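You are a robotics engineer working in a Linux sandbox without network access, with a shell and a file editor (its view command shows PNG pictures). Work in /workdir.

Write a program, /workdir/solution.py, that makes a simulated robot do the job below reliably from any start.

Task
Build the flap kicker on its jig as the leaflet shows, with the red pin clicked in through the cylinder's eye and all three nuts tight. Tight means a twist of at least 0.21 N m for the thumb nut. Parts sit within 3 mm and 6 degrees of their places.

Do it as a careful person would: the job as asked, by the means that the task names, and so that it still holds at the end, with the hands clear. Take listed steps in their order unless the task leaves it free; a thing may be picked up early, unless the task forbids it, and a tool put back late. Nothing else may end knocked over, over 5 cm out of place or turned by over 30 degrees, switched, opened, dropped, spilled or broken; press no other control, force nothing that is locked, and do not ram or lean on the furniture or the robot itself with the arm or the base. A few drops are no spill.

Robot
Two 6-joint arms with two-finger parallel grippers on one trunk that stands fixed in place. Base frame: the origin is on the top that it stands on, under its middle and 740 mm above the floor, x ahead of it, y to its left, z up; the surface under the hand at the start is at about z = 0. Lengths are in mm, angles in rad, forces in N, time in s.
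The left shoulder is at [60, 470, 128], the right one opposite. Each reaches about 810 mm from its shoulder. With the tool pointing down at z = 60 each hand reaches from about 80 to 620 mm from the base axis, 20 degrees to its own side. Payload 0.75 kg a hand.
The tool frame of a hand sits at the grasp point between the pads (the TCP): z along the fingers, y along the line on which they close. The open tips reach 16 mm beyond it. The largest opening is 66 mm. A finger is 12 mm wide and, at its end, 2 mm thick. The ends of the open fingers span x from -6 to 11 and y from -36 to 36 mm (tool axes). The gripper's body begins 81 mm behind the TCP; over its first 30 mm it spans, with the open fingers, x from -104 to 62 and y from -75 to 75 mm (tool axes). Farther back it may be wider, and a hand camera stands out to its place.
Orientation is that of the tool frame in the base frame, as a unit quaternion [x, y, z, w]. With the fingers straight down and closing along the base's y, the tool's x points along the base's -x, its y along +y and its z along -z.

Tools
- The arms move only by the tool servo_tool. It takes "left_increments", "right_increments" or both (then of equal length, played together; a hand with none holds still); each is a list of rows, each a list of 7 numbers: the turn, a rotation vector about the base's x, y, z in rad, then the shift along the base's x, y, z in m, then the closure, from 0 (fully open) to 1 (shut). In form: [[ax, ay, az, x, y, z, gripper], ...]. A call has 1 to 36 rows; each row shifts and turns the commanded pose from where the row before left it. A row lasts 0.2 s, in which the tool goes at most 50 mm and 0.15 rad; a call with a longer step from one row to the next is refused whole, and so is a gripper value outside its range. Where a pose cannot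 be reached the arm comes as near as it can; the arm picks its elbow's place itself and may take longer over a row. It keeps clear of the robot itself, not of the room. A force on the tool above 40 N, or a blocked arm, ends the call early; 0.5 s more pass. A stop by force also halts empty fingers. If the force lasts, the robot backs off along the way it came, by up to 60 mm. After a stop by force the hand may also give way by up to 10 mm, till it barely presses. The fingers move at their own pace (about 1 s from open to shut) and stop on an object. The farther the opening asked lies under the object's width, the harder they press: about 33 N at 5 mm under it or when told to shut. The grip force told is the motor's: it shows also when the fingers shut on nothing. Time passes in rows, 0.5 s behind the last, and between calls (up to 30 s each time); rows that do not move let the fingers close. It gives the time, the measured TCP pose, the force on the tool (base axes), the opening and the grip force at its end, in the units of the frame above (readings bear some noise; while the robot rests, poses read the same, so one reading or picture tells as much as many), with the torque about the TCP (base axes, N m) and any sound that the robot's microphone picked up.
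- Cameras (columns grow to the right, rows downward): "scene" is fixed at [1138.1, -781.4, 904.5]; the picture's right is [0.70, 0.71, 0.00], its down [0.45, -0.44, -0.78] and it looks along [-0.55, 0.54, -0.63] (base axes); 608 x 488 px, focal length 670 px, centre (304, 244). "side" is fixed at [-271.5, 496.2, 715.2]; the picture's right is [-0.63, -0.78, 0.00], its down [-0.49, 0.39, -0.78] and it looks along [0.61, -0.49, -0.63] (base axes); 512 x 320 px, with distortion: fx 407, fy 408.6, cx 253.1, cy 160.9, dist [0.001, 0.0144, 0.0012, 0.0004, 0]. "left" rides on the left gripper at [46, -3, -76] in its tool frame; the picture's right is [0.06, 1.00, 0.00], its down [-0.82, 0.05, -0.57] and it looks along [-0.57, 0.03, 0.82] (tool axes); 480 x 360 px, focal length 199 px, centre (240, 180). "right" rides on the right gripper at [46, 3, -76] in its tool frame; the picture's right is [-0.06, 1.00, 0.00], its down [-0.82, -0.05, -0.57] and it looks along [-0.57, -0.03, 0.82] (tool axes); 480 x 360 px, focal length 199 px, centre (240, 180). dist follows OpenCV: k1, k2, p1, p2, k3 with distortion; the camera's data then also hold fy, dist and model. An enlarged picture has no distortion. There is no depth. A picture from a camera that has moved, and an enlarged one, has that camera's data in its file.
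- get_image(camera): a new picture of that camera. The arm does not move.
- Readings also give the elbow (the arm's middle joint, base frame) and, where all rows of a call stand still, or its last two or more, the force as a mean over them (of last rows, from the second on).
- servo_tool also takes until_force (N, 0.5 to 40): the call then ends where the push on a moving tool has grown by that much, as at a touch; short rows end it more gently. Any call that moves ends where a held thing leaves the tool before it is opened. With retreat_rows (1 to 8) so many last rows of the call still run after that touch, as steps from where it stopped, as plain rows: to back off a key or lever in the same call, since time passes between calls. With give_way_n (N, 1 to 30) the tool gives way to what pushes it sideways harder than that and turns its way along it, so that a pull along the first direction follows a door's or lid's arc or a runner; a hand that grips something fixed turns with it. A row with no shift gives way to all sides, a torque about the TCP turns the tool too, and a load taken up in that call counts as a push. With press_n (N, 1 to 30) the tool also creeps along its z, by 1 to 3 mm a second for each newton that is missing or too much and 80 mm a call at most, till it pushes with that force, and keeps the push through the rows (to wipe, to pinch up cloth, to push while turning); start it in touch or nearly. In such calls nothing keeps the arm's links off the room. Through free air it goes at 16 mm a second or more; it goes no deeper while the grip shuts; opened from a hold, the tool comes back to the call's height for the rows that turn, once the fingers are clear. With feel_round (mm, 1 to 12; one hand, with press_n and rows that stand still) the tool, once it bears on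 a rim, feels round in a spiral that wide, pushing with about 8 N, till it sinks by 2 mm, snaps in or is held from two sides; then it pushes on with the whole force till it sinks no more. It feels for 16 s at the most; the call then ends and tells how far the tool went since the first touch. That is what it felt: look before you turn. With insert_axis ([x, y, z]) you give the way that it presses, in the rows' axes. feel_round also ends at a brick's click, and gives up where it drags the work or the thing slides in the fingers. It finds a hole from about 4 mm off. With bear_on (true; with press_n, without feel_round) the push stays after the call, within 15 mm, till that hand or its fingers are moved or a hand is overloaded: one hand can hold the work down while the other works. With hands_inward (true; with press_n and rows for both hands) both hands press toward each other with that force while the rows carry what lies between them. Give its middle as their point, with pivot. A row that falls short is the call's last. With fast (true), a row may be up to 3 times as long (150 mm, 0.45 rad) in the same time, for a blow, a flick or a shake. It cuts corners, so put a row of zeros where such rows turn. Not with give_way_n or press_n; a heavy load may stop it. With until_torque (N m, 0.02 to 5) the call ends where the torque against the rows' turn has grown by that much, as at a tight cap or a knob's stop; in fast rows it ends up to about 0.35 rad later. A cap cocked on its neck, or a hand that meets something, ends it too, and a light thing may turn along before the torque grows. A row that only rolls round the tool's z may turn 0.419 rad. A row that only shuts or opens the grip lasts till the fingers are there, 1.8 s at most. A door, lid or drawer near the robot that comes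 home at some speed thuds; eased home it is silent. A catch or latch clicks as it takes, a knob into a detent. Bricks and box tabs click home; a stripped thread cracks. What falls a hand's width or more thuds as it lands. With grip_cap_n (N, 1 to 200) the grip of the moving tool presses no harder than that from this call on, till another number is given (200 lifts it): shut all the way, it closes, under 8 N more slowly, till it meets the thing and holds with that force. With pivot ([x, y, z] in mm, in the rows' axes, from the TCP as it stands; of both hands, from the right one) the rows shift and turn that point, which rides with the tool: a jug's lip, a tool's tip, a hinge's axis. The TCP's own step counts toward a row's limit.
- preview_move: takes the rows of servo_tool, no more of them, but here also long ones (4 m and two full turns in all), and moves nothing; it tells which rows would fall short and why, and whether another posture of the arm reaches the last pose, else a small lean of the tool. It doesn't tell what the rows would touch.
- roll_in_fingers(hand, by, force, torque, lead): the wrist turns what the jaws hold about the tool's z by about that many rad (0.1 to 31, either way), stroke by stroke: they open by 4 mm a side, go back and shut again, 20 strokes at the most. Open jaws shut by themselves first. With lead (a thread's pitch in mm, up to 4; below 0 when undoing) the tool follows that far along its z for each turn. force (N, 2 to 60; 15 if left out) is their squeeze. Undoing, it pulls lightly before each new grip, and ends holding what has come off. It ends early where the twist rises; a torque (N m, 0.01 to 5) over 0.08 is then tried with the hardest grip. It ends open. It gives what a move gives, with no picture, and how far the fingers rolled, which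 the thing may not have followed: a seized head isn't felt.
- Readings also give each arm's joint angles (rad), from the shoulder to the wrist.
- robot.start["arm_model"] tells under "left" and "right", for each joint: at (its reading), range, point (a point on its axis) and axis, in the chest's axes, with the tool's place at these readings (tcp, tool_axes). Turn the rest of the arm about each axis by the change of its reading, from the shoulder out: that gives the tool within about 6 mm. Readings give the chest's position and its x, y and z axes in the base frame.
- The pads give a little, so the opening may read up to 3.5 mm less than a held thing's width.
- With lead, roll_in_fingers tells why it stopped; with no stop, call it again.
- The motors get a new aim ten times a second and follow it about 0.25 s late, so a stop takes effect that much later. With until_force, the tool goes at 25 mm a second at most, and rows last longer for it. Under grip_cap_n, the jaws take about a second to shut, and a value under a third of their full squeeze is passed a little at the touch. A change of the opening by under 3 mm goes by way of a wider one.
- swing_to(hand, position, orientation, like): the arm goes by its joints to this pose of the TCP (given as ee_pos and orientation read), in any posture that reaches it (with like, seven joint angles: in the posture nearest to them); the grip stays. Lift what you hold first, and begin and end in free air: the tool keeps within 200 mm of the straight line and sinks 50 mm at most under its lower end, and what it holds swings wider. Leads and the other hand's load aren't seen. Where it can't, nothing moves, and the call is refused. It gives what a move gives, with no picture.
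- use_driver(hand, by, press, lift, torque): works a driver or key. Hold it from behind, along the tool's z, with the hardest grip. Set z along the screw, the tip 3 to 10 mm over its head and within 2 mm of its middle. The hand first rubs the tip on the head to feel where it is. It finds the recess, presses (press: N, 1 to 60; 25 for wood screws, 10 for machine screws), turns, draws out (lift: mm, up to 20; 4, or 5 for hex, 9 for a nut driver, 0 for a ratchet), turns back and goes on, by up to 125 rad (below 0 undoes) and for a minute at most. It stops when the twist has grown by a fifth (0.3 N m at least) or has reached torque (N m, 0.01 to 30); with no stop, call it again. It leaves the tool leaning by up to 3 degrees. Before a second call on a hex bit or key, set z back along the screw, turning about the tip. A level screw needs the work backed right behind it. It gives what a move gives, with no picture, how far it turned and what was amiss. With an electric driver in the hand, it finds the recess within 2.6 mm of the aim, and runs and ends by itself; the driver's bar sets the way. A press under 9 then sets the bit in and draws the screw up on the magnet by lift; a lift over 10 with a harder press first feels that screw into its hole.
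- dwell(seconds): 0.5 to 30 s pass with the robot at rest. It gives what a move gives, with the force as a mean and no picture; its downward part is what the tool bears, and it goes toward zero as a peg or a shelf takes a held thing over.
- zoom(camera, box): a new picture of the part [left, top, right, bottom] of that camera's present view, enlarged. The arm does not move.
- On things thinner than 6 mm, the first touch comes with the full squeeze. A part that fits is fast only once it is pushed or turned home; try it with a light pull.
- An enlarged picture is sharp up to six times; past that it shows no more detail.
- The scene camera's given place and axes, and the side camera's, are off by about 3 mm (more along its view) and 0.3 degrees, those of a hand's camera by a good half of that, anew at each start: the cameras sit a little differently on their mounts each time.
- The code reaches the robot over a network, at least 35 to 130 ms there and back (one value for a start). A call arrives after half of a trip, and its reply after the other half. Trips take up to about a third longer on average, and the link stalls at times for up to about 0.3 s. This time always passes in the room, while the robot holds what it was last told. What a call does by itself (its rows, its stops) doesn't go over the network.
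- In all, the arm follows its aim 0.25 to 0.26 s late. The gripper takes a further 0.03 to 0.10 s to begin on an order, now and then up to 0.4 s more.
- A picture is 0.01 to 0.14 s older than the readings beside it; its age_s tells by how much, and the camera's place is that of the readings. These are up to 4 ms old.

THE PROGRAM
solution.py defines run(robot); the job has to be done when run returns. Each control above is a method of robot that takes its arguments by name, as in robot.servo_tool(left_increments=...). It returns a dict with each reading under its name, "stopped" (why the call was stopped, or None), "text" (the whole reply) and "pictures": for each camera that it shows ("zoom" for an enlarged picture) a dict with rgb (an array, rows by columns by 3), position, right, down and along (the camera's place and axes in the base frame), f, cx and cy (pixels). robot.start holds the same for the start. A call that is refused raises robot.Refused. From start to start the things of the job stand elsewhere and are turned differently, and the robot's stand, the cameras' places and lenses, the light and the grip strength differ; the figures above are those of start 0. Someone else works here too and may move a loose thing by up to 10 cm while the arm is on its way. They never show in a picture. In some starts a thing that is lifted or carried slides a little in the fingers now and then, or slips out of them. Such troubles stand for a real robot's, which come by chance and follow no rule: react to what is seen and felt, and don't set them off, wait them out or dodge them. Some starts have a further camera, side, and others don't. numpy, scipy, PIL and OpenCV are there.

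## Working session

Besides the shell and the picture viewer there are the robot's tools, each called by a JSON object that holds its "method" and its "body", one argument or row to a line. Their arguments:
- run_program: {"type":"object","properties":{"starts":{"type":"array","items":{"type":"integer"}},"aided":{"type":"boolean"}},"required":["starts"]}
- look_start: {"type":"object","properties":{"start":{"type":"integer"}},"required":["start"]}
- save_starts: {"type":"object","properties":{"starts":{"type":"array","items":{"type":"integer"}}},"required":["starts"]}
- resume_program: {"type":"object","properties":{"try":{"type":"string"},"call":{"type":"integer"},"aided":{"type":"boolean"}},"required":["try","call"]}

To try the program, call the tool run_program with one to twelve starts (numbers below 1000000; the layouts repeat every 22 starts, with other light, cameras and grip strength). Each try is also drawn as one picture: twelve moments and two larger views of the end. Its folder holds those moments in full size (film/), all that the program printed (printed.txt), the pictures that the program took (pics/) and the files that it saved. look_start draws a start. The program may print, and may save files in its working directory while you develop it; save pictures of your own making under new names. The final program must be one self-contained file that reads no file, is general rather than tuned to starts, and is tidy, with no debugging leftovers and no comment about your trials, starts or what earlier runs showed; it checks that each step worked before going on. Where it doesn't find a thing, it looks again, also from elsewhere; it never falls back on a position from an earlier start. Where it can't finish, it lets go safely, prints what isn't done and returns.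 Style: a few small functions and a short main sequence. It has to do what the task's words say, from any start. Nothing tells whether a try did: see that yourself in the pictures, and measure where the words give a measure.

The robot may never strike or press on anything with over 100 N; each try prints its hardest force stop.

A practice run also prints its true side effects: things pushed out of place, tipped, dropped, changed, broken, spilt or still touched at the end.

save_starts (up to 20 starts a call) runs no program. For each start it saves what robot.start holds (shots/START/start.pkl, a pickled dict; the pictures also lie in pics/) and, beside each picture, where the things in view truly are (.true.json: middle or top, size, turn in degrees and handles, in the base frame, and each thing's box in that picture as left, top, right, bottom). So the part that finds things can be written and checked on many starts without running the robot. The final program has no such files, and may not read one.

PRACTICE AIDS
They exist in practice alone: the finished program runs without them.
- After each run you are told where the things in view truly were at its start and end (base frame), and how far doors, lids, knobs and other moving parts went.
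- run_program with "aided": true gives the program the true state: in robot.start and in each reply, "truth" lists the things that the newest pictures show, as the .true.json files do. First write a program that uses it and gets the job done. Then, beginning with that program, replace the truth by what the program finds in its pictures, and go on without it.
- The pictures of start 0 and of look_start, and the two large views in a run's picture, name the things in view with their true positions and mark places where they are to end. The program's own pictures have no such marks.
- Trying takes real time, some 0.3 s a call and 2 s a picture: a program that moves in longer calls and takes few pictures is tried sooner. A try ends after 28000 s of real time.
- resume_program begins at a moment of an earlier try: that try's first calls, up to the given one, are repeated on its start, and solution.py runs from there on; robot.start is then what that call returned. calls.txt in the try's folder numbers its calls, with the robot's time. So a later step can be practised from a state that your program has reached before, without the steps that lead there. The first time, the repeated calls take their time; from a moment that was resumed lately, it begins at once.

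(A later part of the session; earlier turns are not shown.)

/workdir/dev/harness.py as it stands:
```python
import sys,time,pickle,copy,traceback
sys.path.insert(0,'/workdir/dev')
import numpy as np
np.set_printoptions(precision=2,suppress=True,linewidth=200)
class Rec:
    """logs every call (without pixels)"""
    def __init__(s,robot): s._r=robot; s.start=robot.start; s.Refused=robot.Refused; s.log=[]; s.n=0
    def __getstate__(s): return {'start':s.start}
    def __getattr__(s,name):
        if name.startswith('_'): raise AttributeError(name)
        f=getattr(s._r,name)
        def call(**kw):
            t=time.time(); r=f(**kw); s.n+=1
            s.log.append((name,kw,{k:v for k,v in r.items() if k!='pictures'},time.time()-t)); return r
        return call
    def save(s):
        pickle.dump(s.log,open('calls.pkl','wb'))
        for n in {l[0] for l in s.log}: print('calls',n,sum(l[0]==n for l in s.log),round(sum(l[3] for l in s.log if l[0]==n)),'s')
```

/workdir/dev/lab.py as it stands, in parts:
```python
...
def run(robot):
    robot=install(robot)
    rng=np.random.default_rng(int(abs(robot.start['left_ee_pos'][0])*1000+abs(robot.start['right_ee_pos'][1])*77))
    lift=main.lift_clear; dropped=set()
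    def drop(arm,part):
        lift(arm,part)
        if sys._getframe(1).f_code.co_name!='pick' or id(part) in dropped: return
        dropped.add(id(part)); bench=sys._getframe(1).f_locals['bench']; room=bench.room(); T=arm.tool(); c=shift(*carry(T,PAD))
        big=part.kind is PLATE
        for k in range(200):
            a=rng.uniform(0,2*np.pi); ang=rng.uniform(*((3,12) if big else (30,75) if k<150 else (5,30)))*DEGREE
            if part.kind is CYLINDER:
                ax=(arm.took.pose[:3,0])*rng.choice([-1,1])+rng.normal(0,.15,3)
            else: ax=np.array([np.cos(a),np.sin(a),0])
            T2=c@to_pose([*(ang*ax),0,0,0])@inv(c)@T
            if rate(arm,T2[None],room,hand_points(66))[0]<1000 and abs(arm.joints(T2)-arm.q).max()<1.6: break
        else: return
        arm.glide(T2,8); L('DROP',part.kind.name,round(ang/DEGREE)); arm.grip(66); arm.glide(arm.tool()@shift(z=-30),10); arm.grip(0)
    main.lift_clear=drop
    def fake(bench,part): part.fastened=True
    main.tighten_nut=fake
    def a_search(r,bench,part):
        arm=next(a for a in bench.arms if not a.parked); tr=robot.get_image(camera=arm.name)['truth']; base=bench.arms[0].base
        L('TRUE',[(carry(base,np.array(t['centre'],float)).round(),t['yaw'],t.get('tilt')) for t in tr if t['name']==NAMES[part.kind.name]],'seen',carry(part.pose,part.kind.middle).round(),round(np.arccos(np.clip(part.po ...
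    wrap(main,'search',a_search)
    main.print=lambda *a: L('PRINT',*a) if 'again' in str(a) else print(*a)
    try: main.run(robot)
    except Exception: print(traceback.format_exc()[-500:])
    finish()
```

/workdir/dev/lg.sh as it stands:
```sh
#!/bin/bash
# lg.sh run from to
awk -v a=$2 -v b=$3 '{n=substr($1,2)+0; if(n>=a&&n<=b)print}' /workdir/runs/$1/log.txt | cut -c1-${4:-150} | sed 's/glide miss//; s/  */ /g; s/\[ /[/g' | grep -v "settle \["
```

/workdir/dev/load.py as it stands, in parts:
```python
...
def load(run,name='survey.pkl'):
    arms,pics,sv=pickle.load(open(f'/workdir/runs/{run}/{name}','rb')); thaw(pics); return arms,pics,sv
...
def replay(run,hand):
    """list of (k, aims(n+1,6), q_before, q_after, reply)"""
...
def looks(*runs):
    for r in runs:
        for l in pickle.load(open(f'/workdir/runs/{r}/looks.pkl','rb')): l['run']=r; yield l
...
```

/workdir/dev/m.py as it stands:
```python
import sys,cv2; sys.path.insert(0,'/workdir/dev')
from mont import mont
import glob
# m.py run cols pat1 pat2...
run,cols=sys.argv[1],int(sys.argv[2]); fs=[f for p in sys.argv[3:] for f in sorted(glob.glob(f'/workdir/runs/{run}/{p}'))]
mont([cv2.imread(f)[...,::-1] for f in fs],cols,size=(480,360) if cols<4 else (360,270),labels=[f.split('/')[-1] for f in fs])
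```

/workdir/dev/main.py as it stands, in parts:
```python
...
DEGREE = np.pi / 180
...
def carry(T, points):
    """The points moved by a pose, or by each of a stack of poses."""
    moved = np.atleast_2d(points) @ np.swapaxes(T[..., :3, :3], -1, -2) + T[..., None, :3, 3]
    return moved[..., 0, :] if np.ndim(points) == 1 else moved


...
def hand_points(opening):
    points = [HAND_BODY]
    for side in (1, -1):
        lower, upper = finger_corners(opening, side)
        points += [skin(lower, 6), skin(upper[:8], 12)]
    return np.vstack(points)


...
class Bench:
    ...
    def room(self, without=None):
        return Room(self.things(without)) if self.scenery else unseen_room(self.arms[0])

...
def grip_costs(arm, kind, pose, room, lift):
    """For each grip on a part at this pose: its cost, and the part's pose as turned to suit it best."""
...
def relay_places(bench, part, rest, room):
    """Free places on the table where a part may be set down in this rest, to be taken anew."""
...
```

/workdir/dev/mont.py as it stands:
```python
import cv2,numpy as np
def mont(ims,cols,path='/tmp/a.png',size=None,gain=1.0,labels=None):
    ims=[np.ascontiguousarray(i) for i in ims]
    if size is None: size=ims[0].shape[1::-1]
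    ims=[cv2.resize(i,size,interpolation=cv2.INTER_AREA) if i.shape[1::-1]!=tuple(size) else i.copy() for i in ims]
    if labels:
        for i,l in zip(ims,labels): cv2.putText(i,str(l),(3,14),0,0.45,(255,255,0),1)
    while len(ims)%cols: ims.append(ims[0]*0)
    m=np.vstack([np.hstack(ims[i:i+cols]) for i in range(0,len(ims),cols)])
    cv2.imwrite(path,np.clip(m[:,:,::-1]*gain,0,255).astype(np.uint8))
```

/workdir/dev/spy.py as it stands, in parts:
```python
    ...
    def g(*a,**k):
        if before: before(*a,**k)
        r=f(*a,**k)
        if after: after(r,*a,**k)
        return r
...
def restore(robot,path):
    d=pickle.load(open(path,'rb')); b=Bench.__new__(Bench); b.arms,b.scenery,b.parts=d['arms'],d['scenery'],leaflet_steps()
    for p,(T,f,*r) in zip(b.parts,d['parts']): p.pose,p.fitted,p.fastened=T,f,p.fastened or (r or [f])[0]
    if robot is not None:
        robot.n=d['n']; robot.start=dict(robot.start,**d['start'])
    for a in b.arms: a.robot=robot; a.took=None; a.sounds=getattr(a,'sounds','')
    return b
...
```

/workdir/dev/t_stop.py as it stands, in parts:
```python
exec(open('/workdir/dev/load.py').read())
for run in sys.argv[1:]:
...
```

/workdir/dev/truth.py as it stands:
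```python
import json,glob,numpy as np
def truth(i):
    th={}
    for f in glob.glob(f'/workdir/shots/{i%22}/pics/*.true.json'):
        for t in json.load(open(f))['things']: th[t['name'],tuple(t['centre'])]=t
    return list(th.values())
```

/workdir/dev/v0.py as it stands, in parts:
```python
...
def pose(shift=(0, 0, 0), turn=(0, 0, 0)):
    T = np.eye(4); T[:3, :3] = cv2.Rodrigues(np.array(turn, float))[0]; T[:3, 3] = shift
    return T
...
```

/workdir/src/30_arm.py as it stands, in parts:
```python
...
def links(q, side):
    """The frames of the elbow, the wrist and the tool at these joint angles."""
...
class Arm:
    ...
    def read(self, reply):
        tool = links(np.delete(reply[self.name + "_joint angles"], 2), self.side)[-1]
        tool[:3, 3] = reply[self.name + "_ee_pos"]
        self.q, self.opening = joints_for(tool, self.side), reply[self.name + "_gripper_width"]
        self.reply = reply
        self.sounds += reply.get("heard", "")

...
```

{"method": "run_program", "body": {
  "starts": [12,13,14,15],
  "aided": true
}}

```text
start 12: the program ran to its end; ended at 1231 s after 664 calls; force stops 0; side effects: none; picture: runs/024_start12/film.png
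truly, at the start (base frame, mm): spacer sleeve middle [458.0, -175.0, 13.0], turned -137.0 degrees; spacer sleeve middle [153.0, -80.0, 13.0], turned 159.0 degrees; pivot bush middle [392.0, -171.0, 20.0], turned -69.0 degrees; flap finger middle [474.0, 118.0, 13.0], turned -171.0 degrees; nose roller middle [344.0, -400.0, 12.0], turned 15.0 degrees; air cylinder middle [402.0, -329.0, 18.0], turned 4.0 degrees; cheek plate middle [272.0, 305.0, 22.0], turned 13.0 degrees; lock pin middle [150.0, 151.0, 7.0], turned -18.0 degrees; thumb nut middle [271.0, 507.0, 9.0], turned -12.0 degrees; thumb nut middle [410.0, 538.0, 9.0], turned 40.0 degrees; thumb nut middle [485.0, 403.0, 9.0], turned 105.0 degrees; plywood rest middle [271.0, 308.0, 9.0], turned -77.0 degrees; pin block middle [250.0, 435.0, 17.0], turned -90.0 degrees; leaflet middle [662.0, 161.0, 133.0], turned -96.0 degrees
truly, at the end (base frame, mm): spacer sleeve middle [288.0, 126.0, 43.0], turned -38.0 degrees; spacer sleeve middle [265.0, 22.0, 43.0], turned 105.0 degrees; pivot bush middle [306.0, 171.0, 43.0], turned -29.0 degrees; flap finger middle [256.0, -36.0, 43.0], turned -71.0 degrees; nose roller middle [300.0, -76.0, 42.0], turned -11.0 degrees; air cylinder middle [336.0, 44.0, 47.0], turned -28.0 degrees; cheek plate middle [282.0, 50.0, 60.0], turned -90.0 degrees; lock pin middle [268.0, 80.0, 49.0], turned -136.0 degrees; thumb nut middle [271.0, 507.0, 9.0], turned -12.0 degrees; thumb nut middle [410.0, 538.0, 9.0], turned 40.0 degrees; thumb nut middle [568.0, 346.0, 15.0], turned 128.0 degrees; pin block middle [250.0, 435.0, 17.0], turned -90.0 degrees; plywood rest middle [271.0, 308.0, 9.0], turned -77.0 degrees
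Giving up: the nut could not be fitted
Not done: nut, nut, nut
calls 664 t 1231.0

start 13: the program ran to its end; ended at 1177 s after 663 calls; force stops 0; side effects: none; picture: runs/024_start13/film.png
truly, at the start (base frame, mm): spacer sleeve middle [304.0, -267.0, 13.0], turned -173.0 degrees; spacer sleeve middle [355.0, -234.0, 13.0], turned -3.0 degrees; pivot bush middle [165.0, -274.0, 20.0], turned 88.0 degrees; flap finger middle [480.0, -30.0, 13.0], turned 61.0 degrees; nose roller middle [92.0, -84.0, 12.0], turned -130.0 degrees; air cylinder middle [468.0, -194.0, 18.0], turned 106.0 degrees; cheek plate middle [283.0, 206.0, 22.0], turned -5.0 degrees; lock pin middle [197.0, 83.0, 7.0], turned -17.0 degrees; thumb nut middle [621.0, 219.0, 9.0], turned 10.0 degrees; thumb nut middle [457.0, 329.0, 9.0], turned -152.0 degrees; thumb nut middle [463.0, 55.0, 9.0], turned 81.0 degrees; plywood rest middle [283.0, 209.0, 9.0], turned -95.0 degrees; pin block middle [250.0, 335.0, 17.0], turned -90.0 degrees; leaflet middle [649.0, -81.0, 133.0], turned -93.0 degrees
truly, at the end (base frame, mm): spacer sleeve middle [288.0, 26.0, 43.0], turned 72.0 degrees; spacer sleeve middle [264.0, -78.0, 43.0], turned -172.0 degrees; pivot bush middle [308.0, 72.0, 43.0], turned -15.0 degrees; flap finger middle [256.0, -136.0, 43.0], turned -71.0 degrees; nose roller middle [300.0, -176.0, 42.0], turned 23.0 degrees; air cylinder middle [336.0, -56.0, 47.0], turned -28.0 degrees; cheek plate middle [282.0, -51.0, 60.0], turned -90.0 degrees; lock pin middle [217.0, 101.0, 7.0], turned -19.0 degrees; thumb nut middle [621.0, 219.0, 9.0], turned 10.0 degrees; thumb nut middle [457.0, 329.0, 9.0], turned -152.0 degrees; thumb nut middle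 [463.0, 55.0, 9.0], turned 81.0 degrees; pin block middle [250.0, 335.0, 17.0], turned -90.0 degrees; plywood rest middle [283.0, 209.0, 9.0], turned -95.0 degrees
Giving up: the pin could not be fitted
Not done: pin, nut, nut, nut
calls 663 t 1177.3

start 14: the program ran to its end; ended at 905 s after 467 calls; force stops 0; side effects: none; picture: runs/024_start14/film.png
truly, at the start (base frame, mm): spacer sleeve middle [115.0, -248.0, 13.0], turned 157.0 degrees; spacer sleeve middle [416.0, -367.0, 13.0], turned -174.0 degrees; pivot bush middle [490.0, -356.0, 20.0], turned 87.0 degrees; flap finger middle [473.0, -15.0, 13.0], turned 6.0 degrees; nose roller middle [50.0, -119.0, 12.0], turned -133.0 degrees; air cylinder middle [247.0, -467.0, 18.0], turned -107.0 degrees; cheek plate middle [352.0, 189.0, 22.0], turned 1.0 degrees; lock pin middle [159.0, 314.0, 7.0], turned -79.0 degrees; thumb nut middle [383.0, 315.0, 9.0], turned -30.0 degrees; thumb nut middle [104.0, 213.0, 9.0], turned 13.0 degrees; thumb nut middle [368.0, 366.0, 9.0], turned -87.0 degrees; plywood rest middle [352.0, 192.0, 9.0], turned -89.0 degrees; pin block middle [250.0, 335.0, 17.0], turned -90.0 degrees; leaflet middle [637.0, 65.0, 133.0], turned -88.0 degrees
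truly, at the end (base frame, mm): spacer sleeve middle [288.0, 26.0, 43.0], turned 126.0 degrees; spacer sleeve middle [265.0, -78.0, 43.0], turned -99.0 degrees; pivot bush middle [306.0, 72.0, 43.0], turned 87.0 degrees; flap finger middle [256.0, -135.0, 43.0], turned 110.0 degrees; nose roller middle [300.0, -176.0, 42.0], turned 96.0 degrees; air cylinder middle [265.0, -462.0, 14.0], turned -110.0 degrees; cheek plate middle [352.0, 189.0, 22.0], turned 1.0 degrees; lock pin middle [159.0, 314.0, 7.0], turned -79.0 degrees; thumb nut middle [383.0, 315.0, 9.0], turned -30.0 degrees; thumb nut middle [104.0, 213.0, 9.0], turned 13.0 degrees; thumb nut middle [368.0, 366.0, 9.0], turned -87.0 degrees; pin block middle [250.0, 335.0, 17.0], turned -90.0 degrees; plywood rest middle [352.0, 192.0, 9.0], turned -89.0 degrees
Giving up: the cylinder could not be fitted
Not done: cylinder, top plate, pin, nut, nut, nut
calls 467 t 905.4

start 15: the program ran to its end; ended at 705 s after 390 calls; force stops 0; side effects: none; picture: runs/024_start15/film.png
truly, at the start (base frame, mm): spacer sleeve middle [207.0, -160.0, 13.0], turned -170.0 degrees; spacer sleeve middle [190.0, -394.0, 13.0], turned 78.0 degrees; pivot bush middle [260.0, -335.0, 20.0], turned -110.0 degrees; flap finger middle [470.0, -346.0, 13.0], turned 64.0 degrees; nose roller middle [75.0, -212.0, 12.0], turned -101.0 degrees; air cylinder middle [385.0, -397.0, 18.0], turned -97.0 degrees; cheek plate middle [395.0, 191.0, 22.0], turned 2.0 degrees; lock pin middle [80.0, 142.0, 7.0], turned -101.0 degrees; thumb nut middle [351.0, 328.0, 9.0], turned 34.0 degrees; thumb nut middle [479.0, 72.0, 9.0], turned -163.0 degrees; thumb nut middle [121.0, 32.0, 9.0], turned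 -79.0 degrees; plywood rest middle [395.0, 194.0, 9.0], turned -88.0 degrees; pin block middle [250.0, 335.0, 17.0], turned -90.0 degrees; leaflet middle [671.0, -38.0, 133.0], turned -88.0 degrees
truly, at the end (base frame, mm): spacer sleeve middle [288.0, 26.0, 43.0], turned 76.0 degrees; spacer sleeve middle [198.0, -420.0, 9.0], turned 20.0 degrees; pivot bush middle [307.0, 73.0, 43.0], turned -146.0 degrees; flap finger middle [470.0, -346.0, 13.0], turned 64.0 degrees; nose roller middle [75.0, -212.0, 12.0], turned -101.0 degrees; air cylinder middle [386.0, -397.0, 18.0], turned -104.0 degrees; cheek plate middle [395.0, 191.0, 22.0], turned 2.0 degrees; lock pin middle [80.0, 142.0, 7.0], turned -101.0 degrees; thumb nut middle [351.0, 328.0, 9.0], turned 34.0 degrees; thumb nut middle [479.0, 72.0, 9.0], turned -163.0 degrees; thumb nut middle [121.0, 32.0, 9.0], turned -79.0 degrees; pin block middle [250.0, 335.0, 17.0], turned -90.0 degrees; plywood rest middle [395.0, 194.0, 9.0], turned -88.0 degrees
Giving up: the sleeve could not be fitted
Not done: sleeve, roller, flap finger, cylinder, top plate, pin, nut, nut, nut
calls 390 t 704.7
```

```bash
cd /workdir; cat > dev/sum.sh <<'E'
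#!/bin/bash
# sum.sh run from to
/workdir/dev/lg.sh $1 ${2:-0} ${3:-9999} 200 | grep "DROP\|TRUE\|MOVE\|PRINT\|FIND None\|SEATED" | sed 's/array(//g; s/)//g; s/\. / /g; s/\.\]/]/g; s/\.,/,/g; s/ t[0-9]*\]/]/; s/; looking again//; s/PRINT //; s/MOVE //; s/ w [0-9.]*//' | grep -v "slipped out" | cut -c1-${4:-110}
E
chmod +x dev/sum.sh; dev/sum.sh 024_start15 | head -50
```

```text
[47] bush right tilt 10 10 [6 -285 0] [52 122 23] True
[57] DROP bush 67
[72] TRUE [([10, -290, 18], -58.0, 90] seen [5 -286 16] 90
[72] bush right tilt 35 55 [-12 -297 16] [52 122 23] True
[82] the bush has slid too far in the fingers
[105] TRUE [([11, -290, 17], -57.0, 90] seen [6 -286 16] 90
[105] bush right tilt 52 40 [-10 -297 16] [52 122 23] True
[117] the bush has slid too far in the fingers
[142] TRUE [([11, -290, 17], -57.0, 90] seen [6 -286 16] 90
[142] bush right tilt 47 45 [-11 -297 16] [52 122 23] True
[152] the bush has slid too far in the fingers
[163] TRUE [([154, -238, 18], -4.0, 90] seen [149 -231 16] 90
[163] bush right tilt 45 45 [150 -211 16] [-67 -54 40] False
[180] bush right tilt 15 15 [-67 -54 0] [52 122 23] True
[199] SEATED True 0.0
[199] sleeve right tilt 0 0 [-48 -110 0] [32 76 30] True
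[207] DROP sleeve 39
[219] TRUE [([-52, -96, 10], -118.0, 90, ([-62, -348, 14], 78.0, 0] seen [-59 -92 9] 90
[219] sleeve right tilt 45 45 [-47 -98 9] [32 76 30] True
[246] SEATED True 0.0
[246] sleeve right tilt 5 5 [-64 -345 0] [10 -28 30] True
[254] DROP sleeve 35
[273] TRUE [([43, 70, 44], 76.0, 0, ([-54, -374, 10], 20.0, 90] seen [-58 -371 9] 91
[273] sleeve right tilt 51 40 [-53 -383 9] [10 -28 30] True
[276] the right arm was stopped: out of reach
[292] TRUE [([43, 70, 44], 76.0, 0, ([-54, -374, 10], 20.0, 90] seen [116 -355 37] 85
[292] sleeve right tilt 42 45 [119 -342 38] [10 -28 56] True
[294] the sleeve is not where it was
[310] TRUE [([43, 70, 44], 76.0, 0, ([-54, -374, 10], 20.0, 90] seen [-57 -370 9] 90
[310] sleeve right tilt 45 45 [-61 -358 9] [10 -28 56] True
[313] the right arm was stopped: out of reach
[325] TRUE [([43, 70, 44], 76.0, 0, ([-54, -374, 10], 20.0, 90] seen [-58 -370 9] 90
[325] sleeve right tilt 50 40 [-53 -383 9] [10 -28 30] True
[328] the right arm was stopped: out of reach
[344] TRUE [([43, 70, 44], 76.0, 0, ([-54, -374, 10], 20.0, 90] seen [-57 -373 7] 91
[344] no hand can bring the sleeve to its place
[356] TRUE [([43, 70, 44], 76.0, 0, ([-54, -374, 10], 20.0, 90] seen [-56 -370 9] 90
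[356] sleeve right tilt 50 40 [-60 -358 9] [-127 -73 26] False
[359] the right arm was stopped: out of reach
[375] TRUE [([43, 70, 44], 76.0, 0, ([-54, -374, 10], 20.0, 90] seen [-58 -371 9] 90
[375] sleeve right tilt 50 40 [-53 -383 9] [10 -28 30] True
[378] the right arm was stopped: out of reach
[388] TRUE [([43, 70, 44], 76.0, 0, ([-54, -374, 10], 20.0, 90] seen [-57 -371 9] 90
```

```bash
cd /workdir; dev/lg.sh 024_start15 72 104 | grep -v "approach\|put_back"; cat > /tmp/s.py <<'E'
exec(open('/workdir/dev/load.py').read())
L=pickle.load(open('/workdir/runs/024_start15/calls.pkl','rb'))
for k in (274,275): 
    r=L[k][2]; print(r['text'][:330]); print(r['right_joint angles'], r['right_ee_pos'], r['right_elbow'])
for k,A,q0,q,r in replay('024_start15','right'):
    if k in(274,275): print(A[::2])
E
python /tmp/s.py
```

```text
[72 t176] TRUE [(array([10., -290., 18.]), -58.0, 90)] seen [5. -286. 16.] 90
[72 t176] MOVE bush right w 34 tilt 35 55 [-12. -297. 16.] [52. 122. 23.] True
[74 t190] see_loose found 0.92 rot [0.01 -0.01 0.02] xyz [0.55 0.94 0.31]
[78 t196] grip 0 -> 32.9 24.7
[81 t205] see_held found 0.91 rot [0.07 0.07 -0.04] xyz [0.17 0.16 -1.77]
[82 t205] see_assembly found 0.96 rot [0.09 -0.02 0.03] xyz [-0.49 0.59 0.17]
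[82 t205] TROUBLE the bush has slid too far in the fingers
[82 t205] PRINT the bush has slid too far in the fingers; looking again
[95 t224] grip 44.5 -> 44.6 0.1
[99 t230] guesses [0.99, 0.91, 0.89, 0.85, 0.82, 0.76, 0.74, 0.71]
[100 t230] see_loose found 0.76 rot [0.01 -0.01 -3.05] xyz [-0.13 0.06 -0.56]
[101 t230] see_loose found 0.39 rot [-0.02 -0.01 3.04] xyz [-0.32 0.14 0.18]
[101 t230] see_loose found 0.49 rot [0.42 7.18 0.41] xyz [-0.53 0.17 1.52]
[102 t230] see_loose found 0.42 rot [-0. -0. -9.21] xyz [-1.53 0.14 -0.04]
[102 t230] see_loose found 0.45 rot [0.19 -0. -0.42] xyz [0.47 0.27 -4.47]
[103 t230] see_loose found 0.34 rot [-0. -0.03 -0. ] xyz [-0.56 0.2 -0.05]
[103 t230] see_loose found 0.39 rot [2.72 -6.59 -0.17] xyz [0.47 0.59 -0.62]
[104 t230] see_loose found 0.36 rot [0. 0. -17.94] xyz [0.33 -0.15 -0. ]
[104 t230] see_loose found 0.36 rot [0.29 0.33 0.16] xyz [0.04 0.05 -0.26]
[104 t230] FIND (array([23., -275., 16.]), array([-1., 0., -0.]))
4.62 times; it has an f, cx and cy of its ownTraceback (most recent call last):
  File "/tmp/s.py", line 4, in <module>
    r=L[k][2]; print(r['text'][:330]); print(r['right_joint angles'], r['right_ee_pos'], r['right_elbow'])
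                                             ~^^^^^^^^^^^^^^^^^^^^^^
KeyError: 'right_joint angles'
```

```bash
cd /workdir; cat > /tmp/s.py <<'E'
exec(open('/workdir/dev/load.py').read())
L=pickle.load(open('/workdir/runs/024_start15/calls.pkl','rb'))
r=L[275][2]; print(r['text'][:330]); print(r['right_joint angles'], r['right_ee_pos'], r['right_elbow'])
for k,A,q0,q,r in replay('024_start15','right'):
    if k in(275,): print(A[::2])
S0=pickle.load(open('/workdir/shots/0/start.pkl','rb')) if os.path.exists('/workdir/shots/0/start.pkl') else None
E
sed -i '1a import os' /tmp/s.py; echo "print([j['range'] for j in S0['arm_model']['right']['joints']] if 'joints' in S0['arm_model']['right'] else S0['arm_model']['right'])" >> /tmp/s.py; python /tmp/s.py; dev/lg.sh 024_start15 273 276
```

```text
t: 547.8
left_ee_pos: [268.9, 448.7, 252.4]
left_orientation: [0.05, 0.998, -0.002, 0.046]
left_contact_force: [0.0, 0.8, 1.2]
left_ft_torque: [-0.02, -0.02, -0.01]
left_gripper_width: 66.0
left_grasp_force: 0.0
left_joint angles: [0.101, -0.55, 0.0, 1.998, 0.0, 1.602, 0.0]
left_elbow: [-45.5, 480.1, 411.5]
right_ee_pos: [188.0,
[1.318, 0.086, 0.0, 2.468, -0.525, 1.396, 2.871] [188.0, -369.3, 49.1] [79.8, -389.4, 423.9]
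[[ 1.33  0.09  2.45 -0.52  1.42  2.87]
 [ 1.3   0.09  2.5  -0.55  1.37  2.88]
 [ 1.26  0.11  2.54 -0.58  1.31  2.89]]
{'at': [0.89082, 0.20298, 0.0, 1.26222, 0.00122, 1.69943, 0.88418], 'range': [[-3.05433, 3.05433], [-1.81514, 1.22173], [0.0, 0.0], [0.03491, 3.10669], [-3.05433, 3.05433], [-1.8326, 2.19911], [-3.05433, 3.05433]], 'point': [[60.0, -470.0, -48.0], [60.0, -470.0, 0.0], [60.0, -470.0, 0.0], [134.7, -377.6, 281.9], [259.8, -223.0, 303.0], [322.3, -145.7, 313.5], [320.7, -147.5, 208.8]], 'axis': [[0.0, 0.0, 1.0], [-0.7775, 0.6288, 0.0], [0.0, 0.0, 0.0], [-0.7775, 0.6288, 0.0], [0.6253, 0.7732, 0.1055], [-0.7776, 0.6287, 0.0012], [-0.0153, -0.0171, -0.9997]], 'slides': [False, False, False, False, False, False, False], 'tcp': [319.3, -149.1, 113.8], 'tool_axes': [[-0.9999, -0.0058, 0.0146], [-0.0061, 0.9998, -0.017], [-0.0145, -0.0171, -0.9997]]}
[273 t529] TRUE [(array([43., 70., 44.]), 76.0, 0), (array([-54., -374., 10.]), 20.0, 90)] seen [-58. -371. 9.] 91
[273 t529] MOVE sleeve right w 19 tilt 51 40 [-53. -383. 9.] [10. -28. 30.] True
[275 t546] see_loose found 0.81 rot [-0. -0. 0.43] xyz [1.09 -0.66 -0.04]
[276 t548] reply {'right hand out of reach, approached as far as the arm can': "row 2 (row 2: the arm would meet the robot's body; short by 11.0 mm an
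[276 t548] TROUBLE the right arm was stopped: out of reach
[276 t548] PRINT the right arm was stopped: out of reach; looking again
```

```bash
cd /workdir; dev/sum.sh 024_start14 | grep -v SEATED | tail -n +14| sed 's/TRUE.*\(seen\)/\1/' | head -40
```

```text
[190] sleeve right tilt 0 0 [-139 -199 0] [32 76 30] True
[198] DROP sleeve 64
[208] seen [-136 -210 13] 0
[208] sleeve right tilt 0 0 [-136 -210 -0] [32 76 30] True
[234] sleeve right tilt 0 0 [163 -316 0] [10 -28 30] True
[242] DROP sleeve 35
[256] seen [152 -327 13] 0
[256] sleeve right tilt 0 0 [152 -327 0] [10 -28 30] True
[282] roller right tilt 0 0 [-205 -70 0] [45 -126 30] True
[290] DROP roller 48
[300] seen [-216 -107 17] 90
[300] roller right tilt 42 50 [-218 -120 17] [45 -126 55] True
[326] flap finger right tilt 20 20 [216 64 0] [27 -76 30] True
[334] DROP flap finger 48
[353] seen [228 39 10] 180
[353] flap finger right tilt 40 50 [225 56 22] [-164 -20 9] False
[368] flap finger right tilt 35 55 [-164 -20 9] [27 -76 30] True
[389] cylinder right tilt 0 0 [14 -345 0] [13 30 29] True
[398] DROP cylinder 34
[409] seen [13 -435 14] 90
[409] no hand can bring the cylinder to its place
[417] seen [15 -437 14] 90
[417] no hand can bring the cylinder to its place
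[425] seen [14 -436 14] 90
[425] no hand can bring the cylinder to its place
[433] seen [15 -436 14] 90
[433] no hand can bring the cylinder to its place
[441] seen [16 -436 14] 90
[441] no hand can bring the cylinder to its place
[449] seen [16 -435 14] 90
[449] no hand can bring the cylinder to its place
[457] seen [15 -436 14] 90
[457] no hand can bring the cylinder to its place
[465] seen [15 -436 14] 90
```

```bash
cd /workdir; dev/sum.sh 024_start13 | grep -v "SEATED True" | sed 's/TRUE.*\(seen\)/\1/' | awk '/DROP flap/{f=1} f' | head -60
```

```text
[470] DROP flap finger 55
[480] seen [247 3 13] 0
[480] flap finger right tilt 15 15 [230 -2 1] [27 -76 30] True
[502] cylinder right tilt 0 0 [233 -218 0] [13 30 29] True
[510] DROP cylinder 31
[524] seen [212 -124 33] 16
[524] cylinder right tilt 8 9 [255 -208 -3] [13 30 29] True
[545] top plate left tilt 5 5 [25 230 18] [0 0 56] True
[555] DROP top plate 11
[565] seen [24 262 25] 0
[565] top plate left tilt 5 5 [21 235 17] [0 0 56] True
[589] pin right tilt 23 60 [-63 122 9] [13 30 84] True
[599] DROP pin 40
[611] seen [-44 130 10] 83
[611] no hand can bring the pin to its place
[618] seen [-43 128 10] 83
[618] no hand can bring the pin to its place
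[625] seen [-43 128 10] 83
[625] no hand can bring the pin to its place
[632] seen [-44 128 10] 83
[632] no hand can bring the pin to its place
[639] seen [-43 129 10] 83
[639] no hand can bring the pin to its place
[646] seen [-44 127 10] 83
[646] no hand can bring the pin to its place
[653] seen [-43 128 10] 83
[653] no hand can bring the pin to its place
[661] seen [-44 128 10] 83
```

```bash
cd /workdir; dev/sum.sh 024_start13 0 460 | grep -v "SEATED True" | sed 's/TRUE.*\(seen\)/\1/' | head -50; echo;  dev/sum.sh 024_start12 | grep -v "SEATED True" | sed 's/TRUE.*\(seen\)/\1/' | grep -v "True$" | tail -n 42 | head -34
```

```text
[47] bush right tilt 10 10 [-90 -223 0] [52 122 23] True
[57] DROP bush 33
[68] seen [-49 -276 16] 90
[68] bush right tilt 40 50 [-69 -278 16] [52 122 23] True
[78] the bush has slid too far in the fingers
[104] seen [-49 -277 16] 90
[104] bush right tilt 50 40 [-69 -278 16] [52 122 23] True
[115] the bush has slid too far in the fingers
[142] seen [-49 -278 16] 90
[142] bush right tilt 45 45 [-69 -279 16] [52 122 23] True
[179] the bush has slid too far in the fingers
[205] seen [-52 -278 16] 90
[205] bush right tilt 50 40 [-72 -279 16] [52 122 23] True
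[216] the bush has slid too far in the fingers
[243] seen [-57 -280 16] 90
[243] bush right tilt 40 50 [-37 -279 16] [-129 109 40] False
[258] bush right tilt 10 10 [-129 109 0] [52 122 23] True
[277] sleeve right tilt 0 0 [48 -217 0] [32 76 30] True
[285] DROP sleeve 39
[304] seen [20 -201 9] 90
[304] sleeve right tilt 35 55 [22 -188 9] [32 76 30] True
[330] sleeve right tilt 0 0 [99 -185 0] [10 -28 30] True
[338] DROP sleeve 34
[357] seen [66 -203 8] 85
[357] no hand can bring the sleeve to its place
[373] seen [176 -80 43] 9
[373] sleeve right tilt 9 5 [177 -79 31] [10 -28 30] True
[375] the sleeve is not where it was
[384] seen [66 -206 7] 91
[384] no hand can bring the sleeve to its place
[391] seen [66 -204 9] 90
[391] sleeve right tilt 25 65 [76 -195 9] [10 -28 56] True
[417] roller right tilt 5 5 [-164 -32 0] [45 -126 30] True
[425] DROP roller 59
[435] seen [-173 -3 17] 90
[435] roller right tilt 40 50 [-161 -5 17] [45 -126 55] True

[66] seen [150 -227 20] 0
[77] the bush has slid too far in the fingers
[97] seen [149 -226 20] 0
[97] bush right tilt 5 5 [149 -226 40] [-106 -47 40] False
[143] DROP sleeve 55
[162] seen [202 -252 9] 94
[196] DROP sleeve 30
[206] seen [-100 -101 9] 90
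[218] the sleeve has slid too far in the fingers
[241] seen [-101 -101 9] 90
[279] DROP roller 31
[289] seen [130 -453 17] 90
[325] DROP flap finger 65
[335] seen [220 45 12] 0
[366] DROP cylinder 49
[378] seen [162 -383 29] 0
[409] DROP top plate 5
[419] seen [11 259 25] 0
[449] the left arm was stopped: stopped in row 1 (left hand: the held thing left the tool; the commanded pose 
[459] seen [-131 84 10] 83
[508] DROP nut 53
[527] seen [323 203 33] 86
[529] the nut is not where it was
[545] seen [322 224 37] 77
[545] nut left tilt 8 5 [311 226 34] [-55 -87 14] False
[547] the nut is not where it was
[563] seen [325 225 33] 77
[563] nut left tilt 13 0 [315 226 31] [-56 -7 14] False
[569] the fingers did not close on the nut
[585] seen [335 227 33] 77
[585] nut left tilt 13 0 [324 228 31] [-56 -7 14] False
[591] the fingers did not close on the nut
[607] seen [324 97 26] 76
[607] nut left tilt 39 29 [314 99 24] [-175 20 14] False
```

```bash
cd /workdir; cat > /tmp/s.py <<'E'
exec(open('/workdir/dev/load.py').read())
from spy import restore
b=restore(None,'/workdir/runs/024_start14/ck5.pkl'); p=b.parts[5]
ls=[l for l in looks('024_start14') if l['who']=='see_loose' and 400<l['n']<410]
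p.pose=max(ls,key=lambda l:l['out'][1])['out'][0]; print(p.pose.round(2)); k=p.kind; room=b.room(p)
print(len(k.grips),sum(g.cost>0 for g in k.grips))
for a in b.arms:
    c,_=grip_costs(a,k,p.pose,room,40); print(np.sort(c)[:5])
a=b.arms[0]
T=np.array([p.pose@g.tool for g in k.grips]); tilt=np.arccos(-T[:,2,2])/DEGREE; ok=(tilt<40)
print(ok.sum(), abs(T[ok][:,2,1]).round(2), carry(T[ok],k.hands[26])[...,2].min(1).round(1))
for st in k.stages:
    pl=relay_places(b,p,st,room); print(len(pl),[np.sort(grip_costs(a,k,q,room,40)[0][ok])[0].round() for q in pl[:6]])
E
OMP_NUM_THREADS=1 python /tmp/s.py; python dev/m.py 024_start14 3 'v0389_see_seated*' 'v0353*' 'v040[5-6]_see_loose.jpg'
```

```text
[[  -0.34   -0.      0.94   17.87]
 [  -0.94   -0.     -0.34 -334.09]
 [   0.     -1.     -0.     14.01]
 [   0.      0.      0.      1.  ]]
912 256
[1008.57 1008.59 1008.62 1008.63 1008.64]
[10008.27 10008.27 10008.27 10008.27 10008.27]
44 [0.5 0.5 0.5 0.5 0.5 0.5 0.5 0.5 0.5 0.5 0.5 0.5 0.5 0.5 0.5 0.5 0.5 0.5 0.5 0.5 0.5 0.5 0.5 0.5 0.5 0.5 0.5 0.5 0.5 0.5 0.5 0.5 0.5 0.5 0.5 0.5 0.5 0.5 0.5 0.5 0.5 0.5 0.5 0.5] [ 0.7  0.4  0.1 -0.2 -0.5 -0.8 -1.  -0.7 -0.4 -0.1  0.3 -1.  -0.7 -0.4 -0.1  0.3  0.7  0.4  0.  -0.2 -0.5 -0.8 -1.  -0.7 -0.4 -0.1  0.3  0.7  0.4  0.  -0.3 -0.5 -0.8  0.7  0.4  0.1 -0.2 -0.5 -0.8
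 -1.  -0.7 -0.4 -0.1  0.3]
32 [np.float64(10023.0), np.float64(10023.0), np.float64(10023.0), np.float64(10023.0), np.float64(10023.0), np.float64(10023.0)]
32 [np.float64(9.0), np.float64(9.0), np.float64(10.0), np.float64(9.0), np.float64(9.0), np.float64(9.0)]
32 [np.float64(10037.0), np.float64(10037.0), np.float64(10037.0), np.float64(10037.0), np.float64(10037.0), np.float64(10037.0)]Traceback (most recent call last):
  File "/workdir/dev/m.py", line 6, in <module>
    mont([cv2.imread(f)[...,::-1] for f in fs],cols,size=(480,360) if cols<4 else (360,270),labels=[f.split('/')[-1] for f in fs])
    ~~~~^^^^^^^^^^^^^^^^^^^^^^^^^^^^^^^^^^^^^^^^^^^^^^^^^^^^^^^^^^^^^^^^^^^^^^^^^^^^^^^^^^^^^^^^^^^^^^^^^^^^^^^^^^^^^^^^^^^^^^^^^^
  File "/workdir/dev/mont.py", line 9, in mont
    m=np.vstack([np.hstack(ims[i:i+cols]) for i in range(0,len(ims),cols)])
    return _nx.concatenate(arrs, 0, dtype=dtype, casting=casting)
           ~~~~~~~~~~~~~~~^^^^^^^^^^^^^^^^^^^^^^^^^^^^^^^^^^^^^^^
ValueError: need at least one array to concatenate
```

View /tmp/a.png

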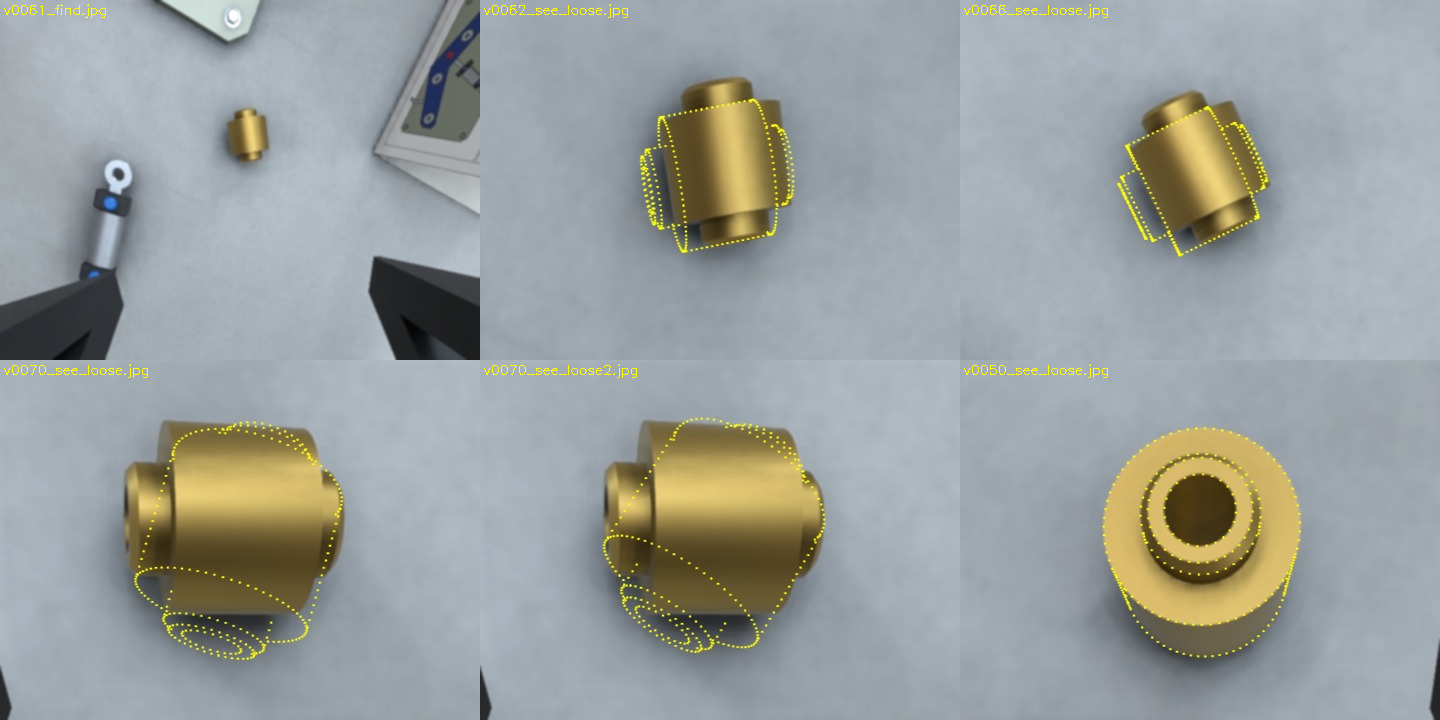

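```bash
cd /workdir; cat > /tmp/s.py <<'E'
exec(open('/workdir/dev/load.py').read())
import glob
for run in sorted(glob.glob('/workdir/runs/02*')):
    if not os.path.exists(run+'/calls.pkl'): continue
    L=pickle.load(open(run+'/calls.pkl','rb')); worst=[]
    for k,(n,kw,r,t) in enumerate(L):
        for h,side in(('left',1),('right',-1)):
            if n=='servo_tool' and h+'_increments' in kw:
                q=np.delete(r[h+'_joint angles'],2); e,w,T=links(q,side); P=carry(T,hand_points(40)); d=np.hypot(P[:,0]-60,P[:,1]-470*side)
                bad=[v for kk,v in r.items() if 'out of reach' in kk]
                row=(round(d.min()),round(P[d.argmin(),2]),round(np.hypot(*(w[:2,3]-(60,470*side)))),round(w[2,3]),q.round(2),bad and bad[0][:90])
                if bad: print(run[-11:],k,*row)
                else: worst.append(row)
    print('   ok',*min(worst,key=lambda r:r[0]))
E
sed -i '1a import os' /tmp/s.py; OMP_NUM_THREADS=1 python /tmp/s.py | cut -c1-190
```

```text
   ok 18 431 94 575 [ 0.57 -0.7   1.63 -0.24  1.93 -2.64] []
   ok 11 444 90 577 [ 0.54 -0.7   1.62 -0.22  1.91 -2.7 ] []
   ok 20 466 100 575 [ 0.61 -0.68  1.62 -0.19  1.89 -2.67] []
   ok 21 485 95 576 [ 0.56 -0.69  1.62 -0.15  1.9  -2.65] []
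   ok 131 347 189 453 [ 0.1  -0.56  2.   -0.    1.6  -0.01] []
   ok 132 347 189 453 [ 0.1  -0.56  2.   -0.    1.6  -0.  ] []
   ok 17 451 93 573 [ 0.59 -0.7   1.64 -0.19  1.89 -2.68] []
   ok 21 485 93 575 [ 0.58 -0.7   1.63 -0.12  1.92 -2.64] []
   ok 18 597 78 575 [ 0.62 -0.74  1.64 -0.07  2.1   0.6 ] []
   ok 21 486 93 579 [ 0.59 -0.69  1.61 -0.16  1.9  -2.65] []
   ok 12 472 94 582 [ 0.53 -0.68  1.59 -0.23  1.9  -2.72] []
   ok 22 595 78 573 [ 0.57 -0.74  1.66 -0.04  2.1   0.56] []
   ok 8 457 97 576 [ 0.55 -0.69  1.62 -0.18  1.92 -2.76] []
   ok 16 452 92 575 [ 0.55 -0.7   1.63 -0.25  1.89 -2.66] []
   ok 18 595 79 573 [ 0.63 -0.74  1.66 -0.04  2.1   0.63] []
   ok 21 593 83 569 [ 0.56 -0.74  1.67 -0.2   2.06  0.5 ] []
   ok 20 591 81 570 [ 0.58 -0.74  1.66 -0.1   2.05  0.56] []
024_start15 275 108 107 251 172 [ 1.32  0.09  2.47 -0.52  1.4   2.87] row 2 (row 2: the arm would meet the robot's body; short by 11.0 mm and 0.017 rad)
024_start15 312 104 119 241 196 [ 1.27 -0.02  2.49 -0.51  1.37  2.79] row 1 (row 1: the arm would meet the robot's body; short by 6.0 mm and 0.017 rad)
024_start15 327 108 111 250 178 [ 1.31  0.06  2.47 -0.52  1.4   2.86] row 2 (row 2: the arm would meet the robot's body; short by 11.0 mm and 0.017 rad)
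024_start15 358 109 111 251 179 [ 1.31  0.06  2.47 -0.52  1.4   2.85] row 1 (row 1: the arm would meet the robot's body; short by 4.0 mm and 0.017 rad)
024_start15 377 108 111 251 177 [ 1.31  0.07  2.47 -0.51  1.4   2.85] row 1 (row 1: the arm would meet the robot's body; short by 3.0 mm and 0.017 rad)
   ok 18 456 93 580 [ 0.52 -0.69  1.61 -0.23  1.89 -2.66] []
```

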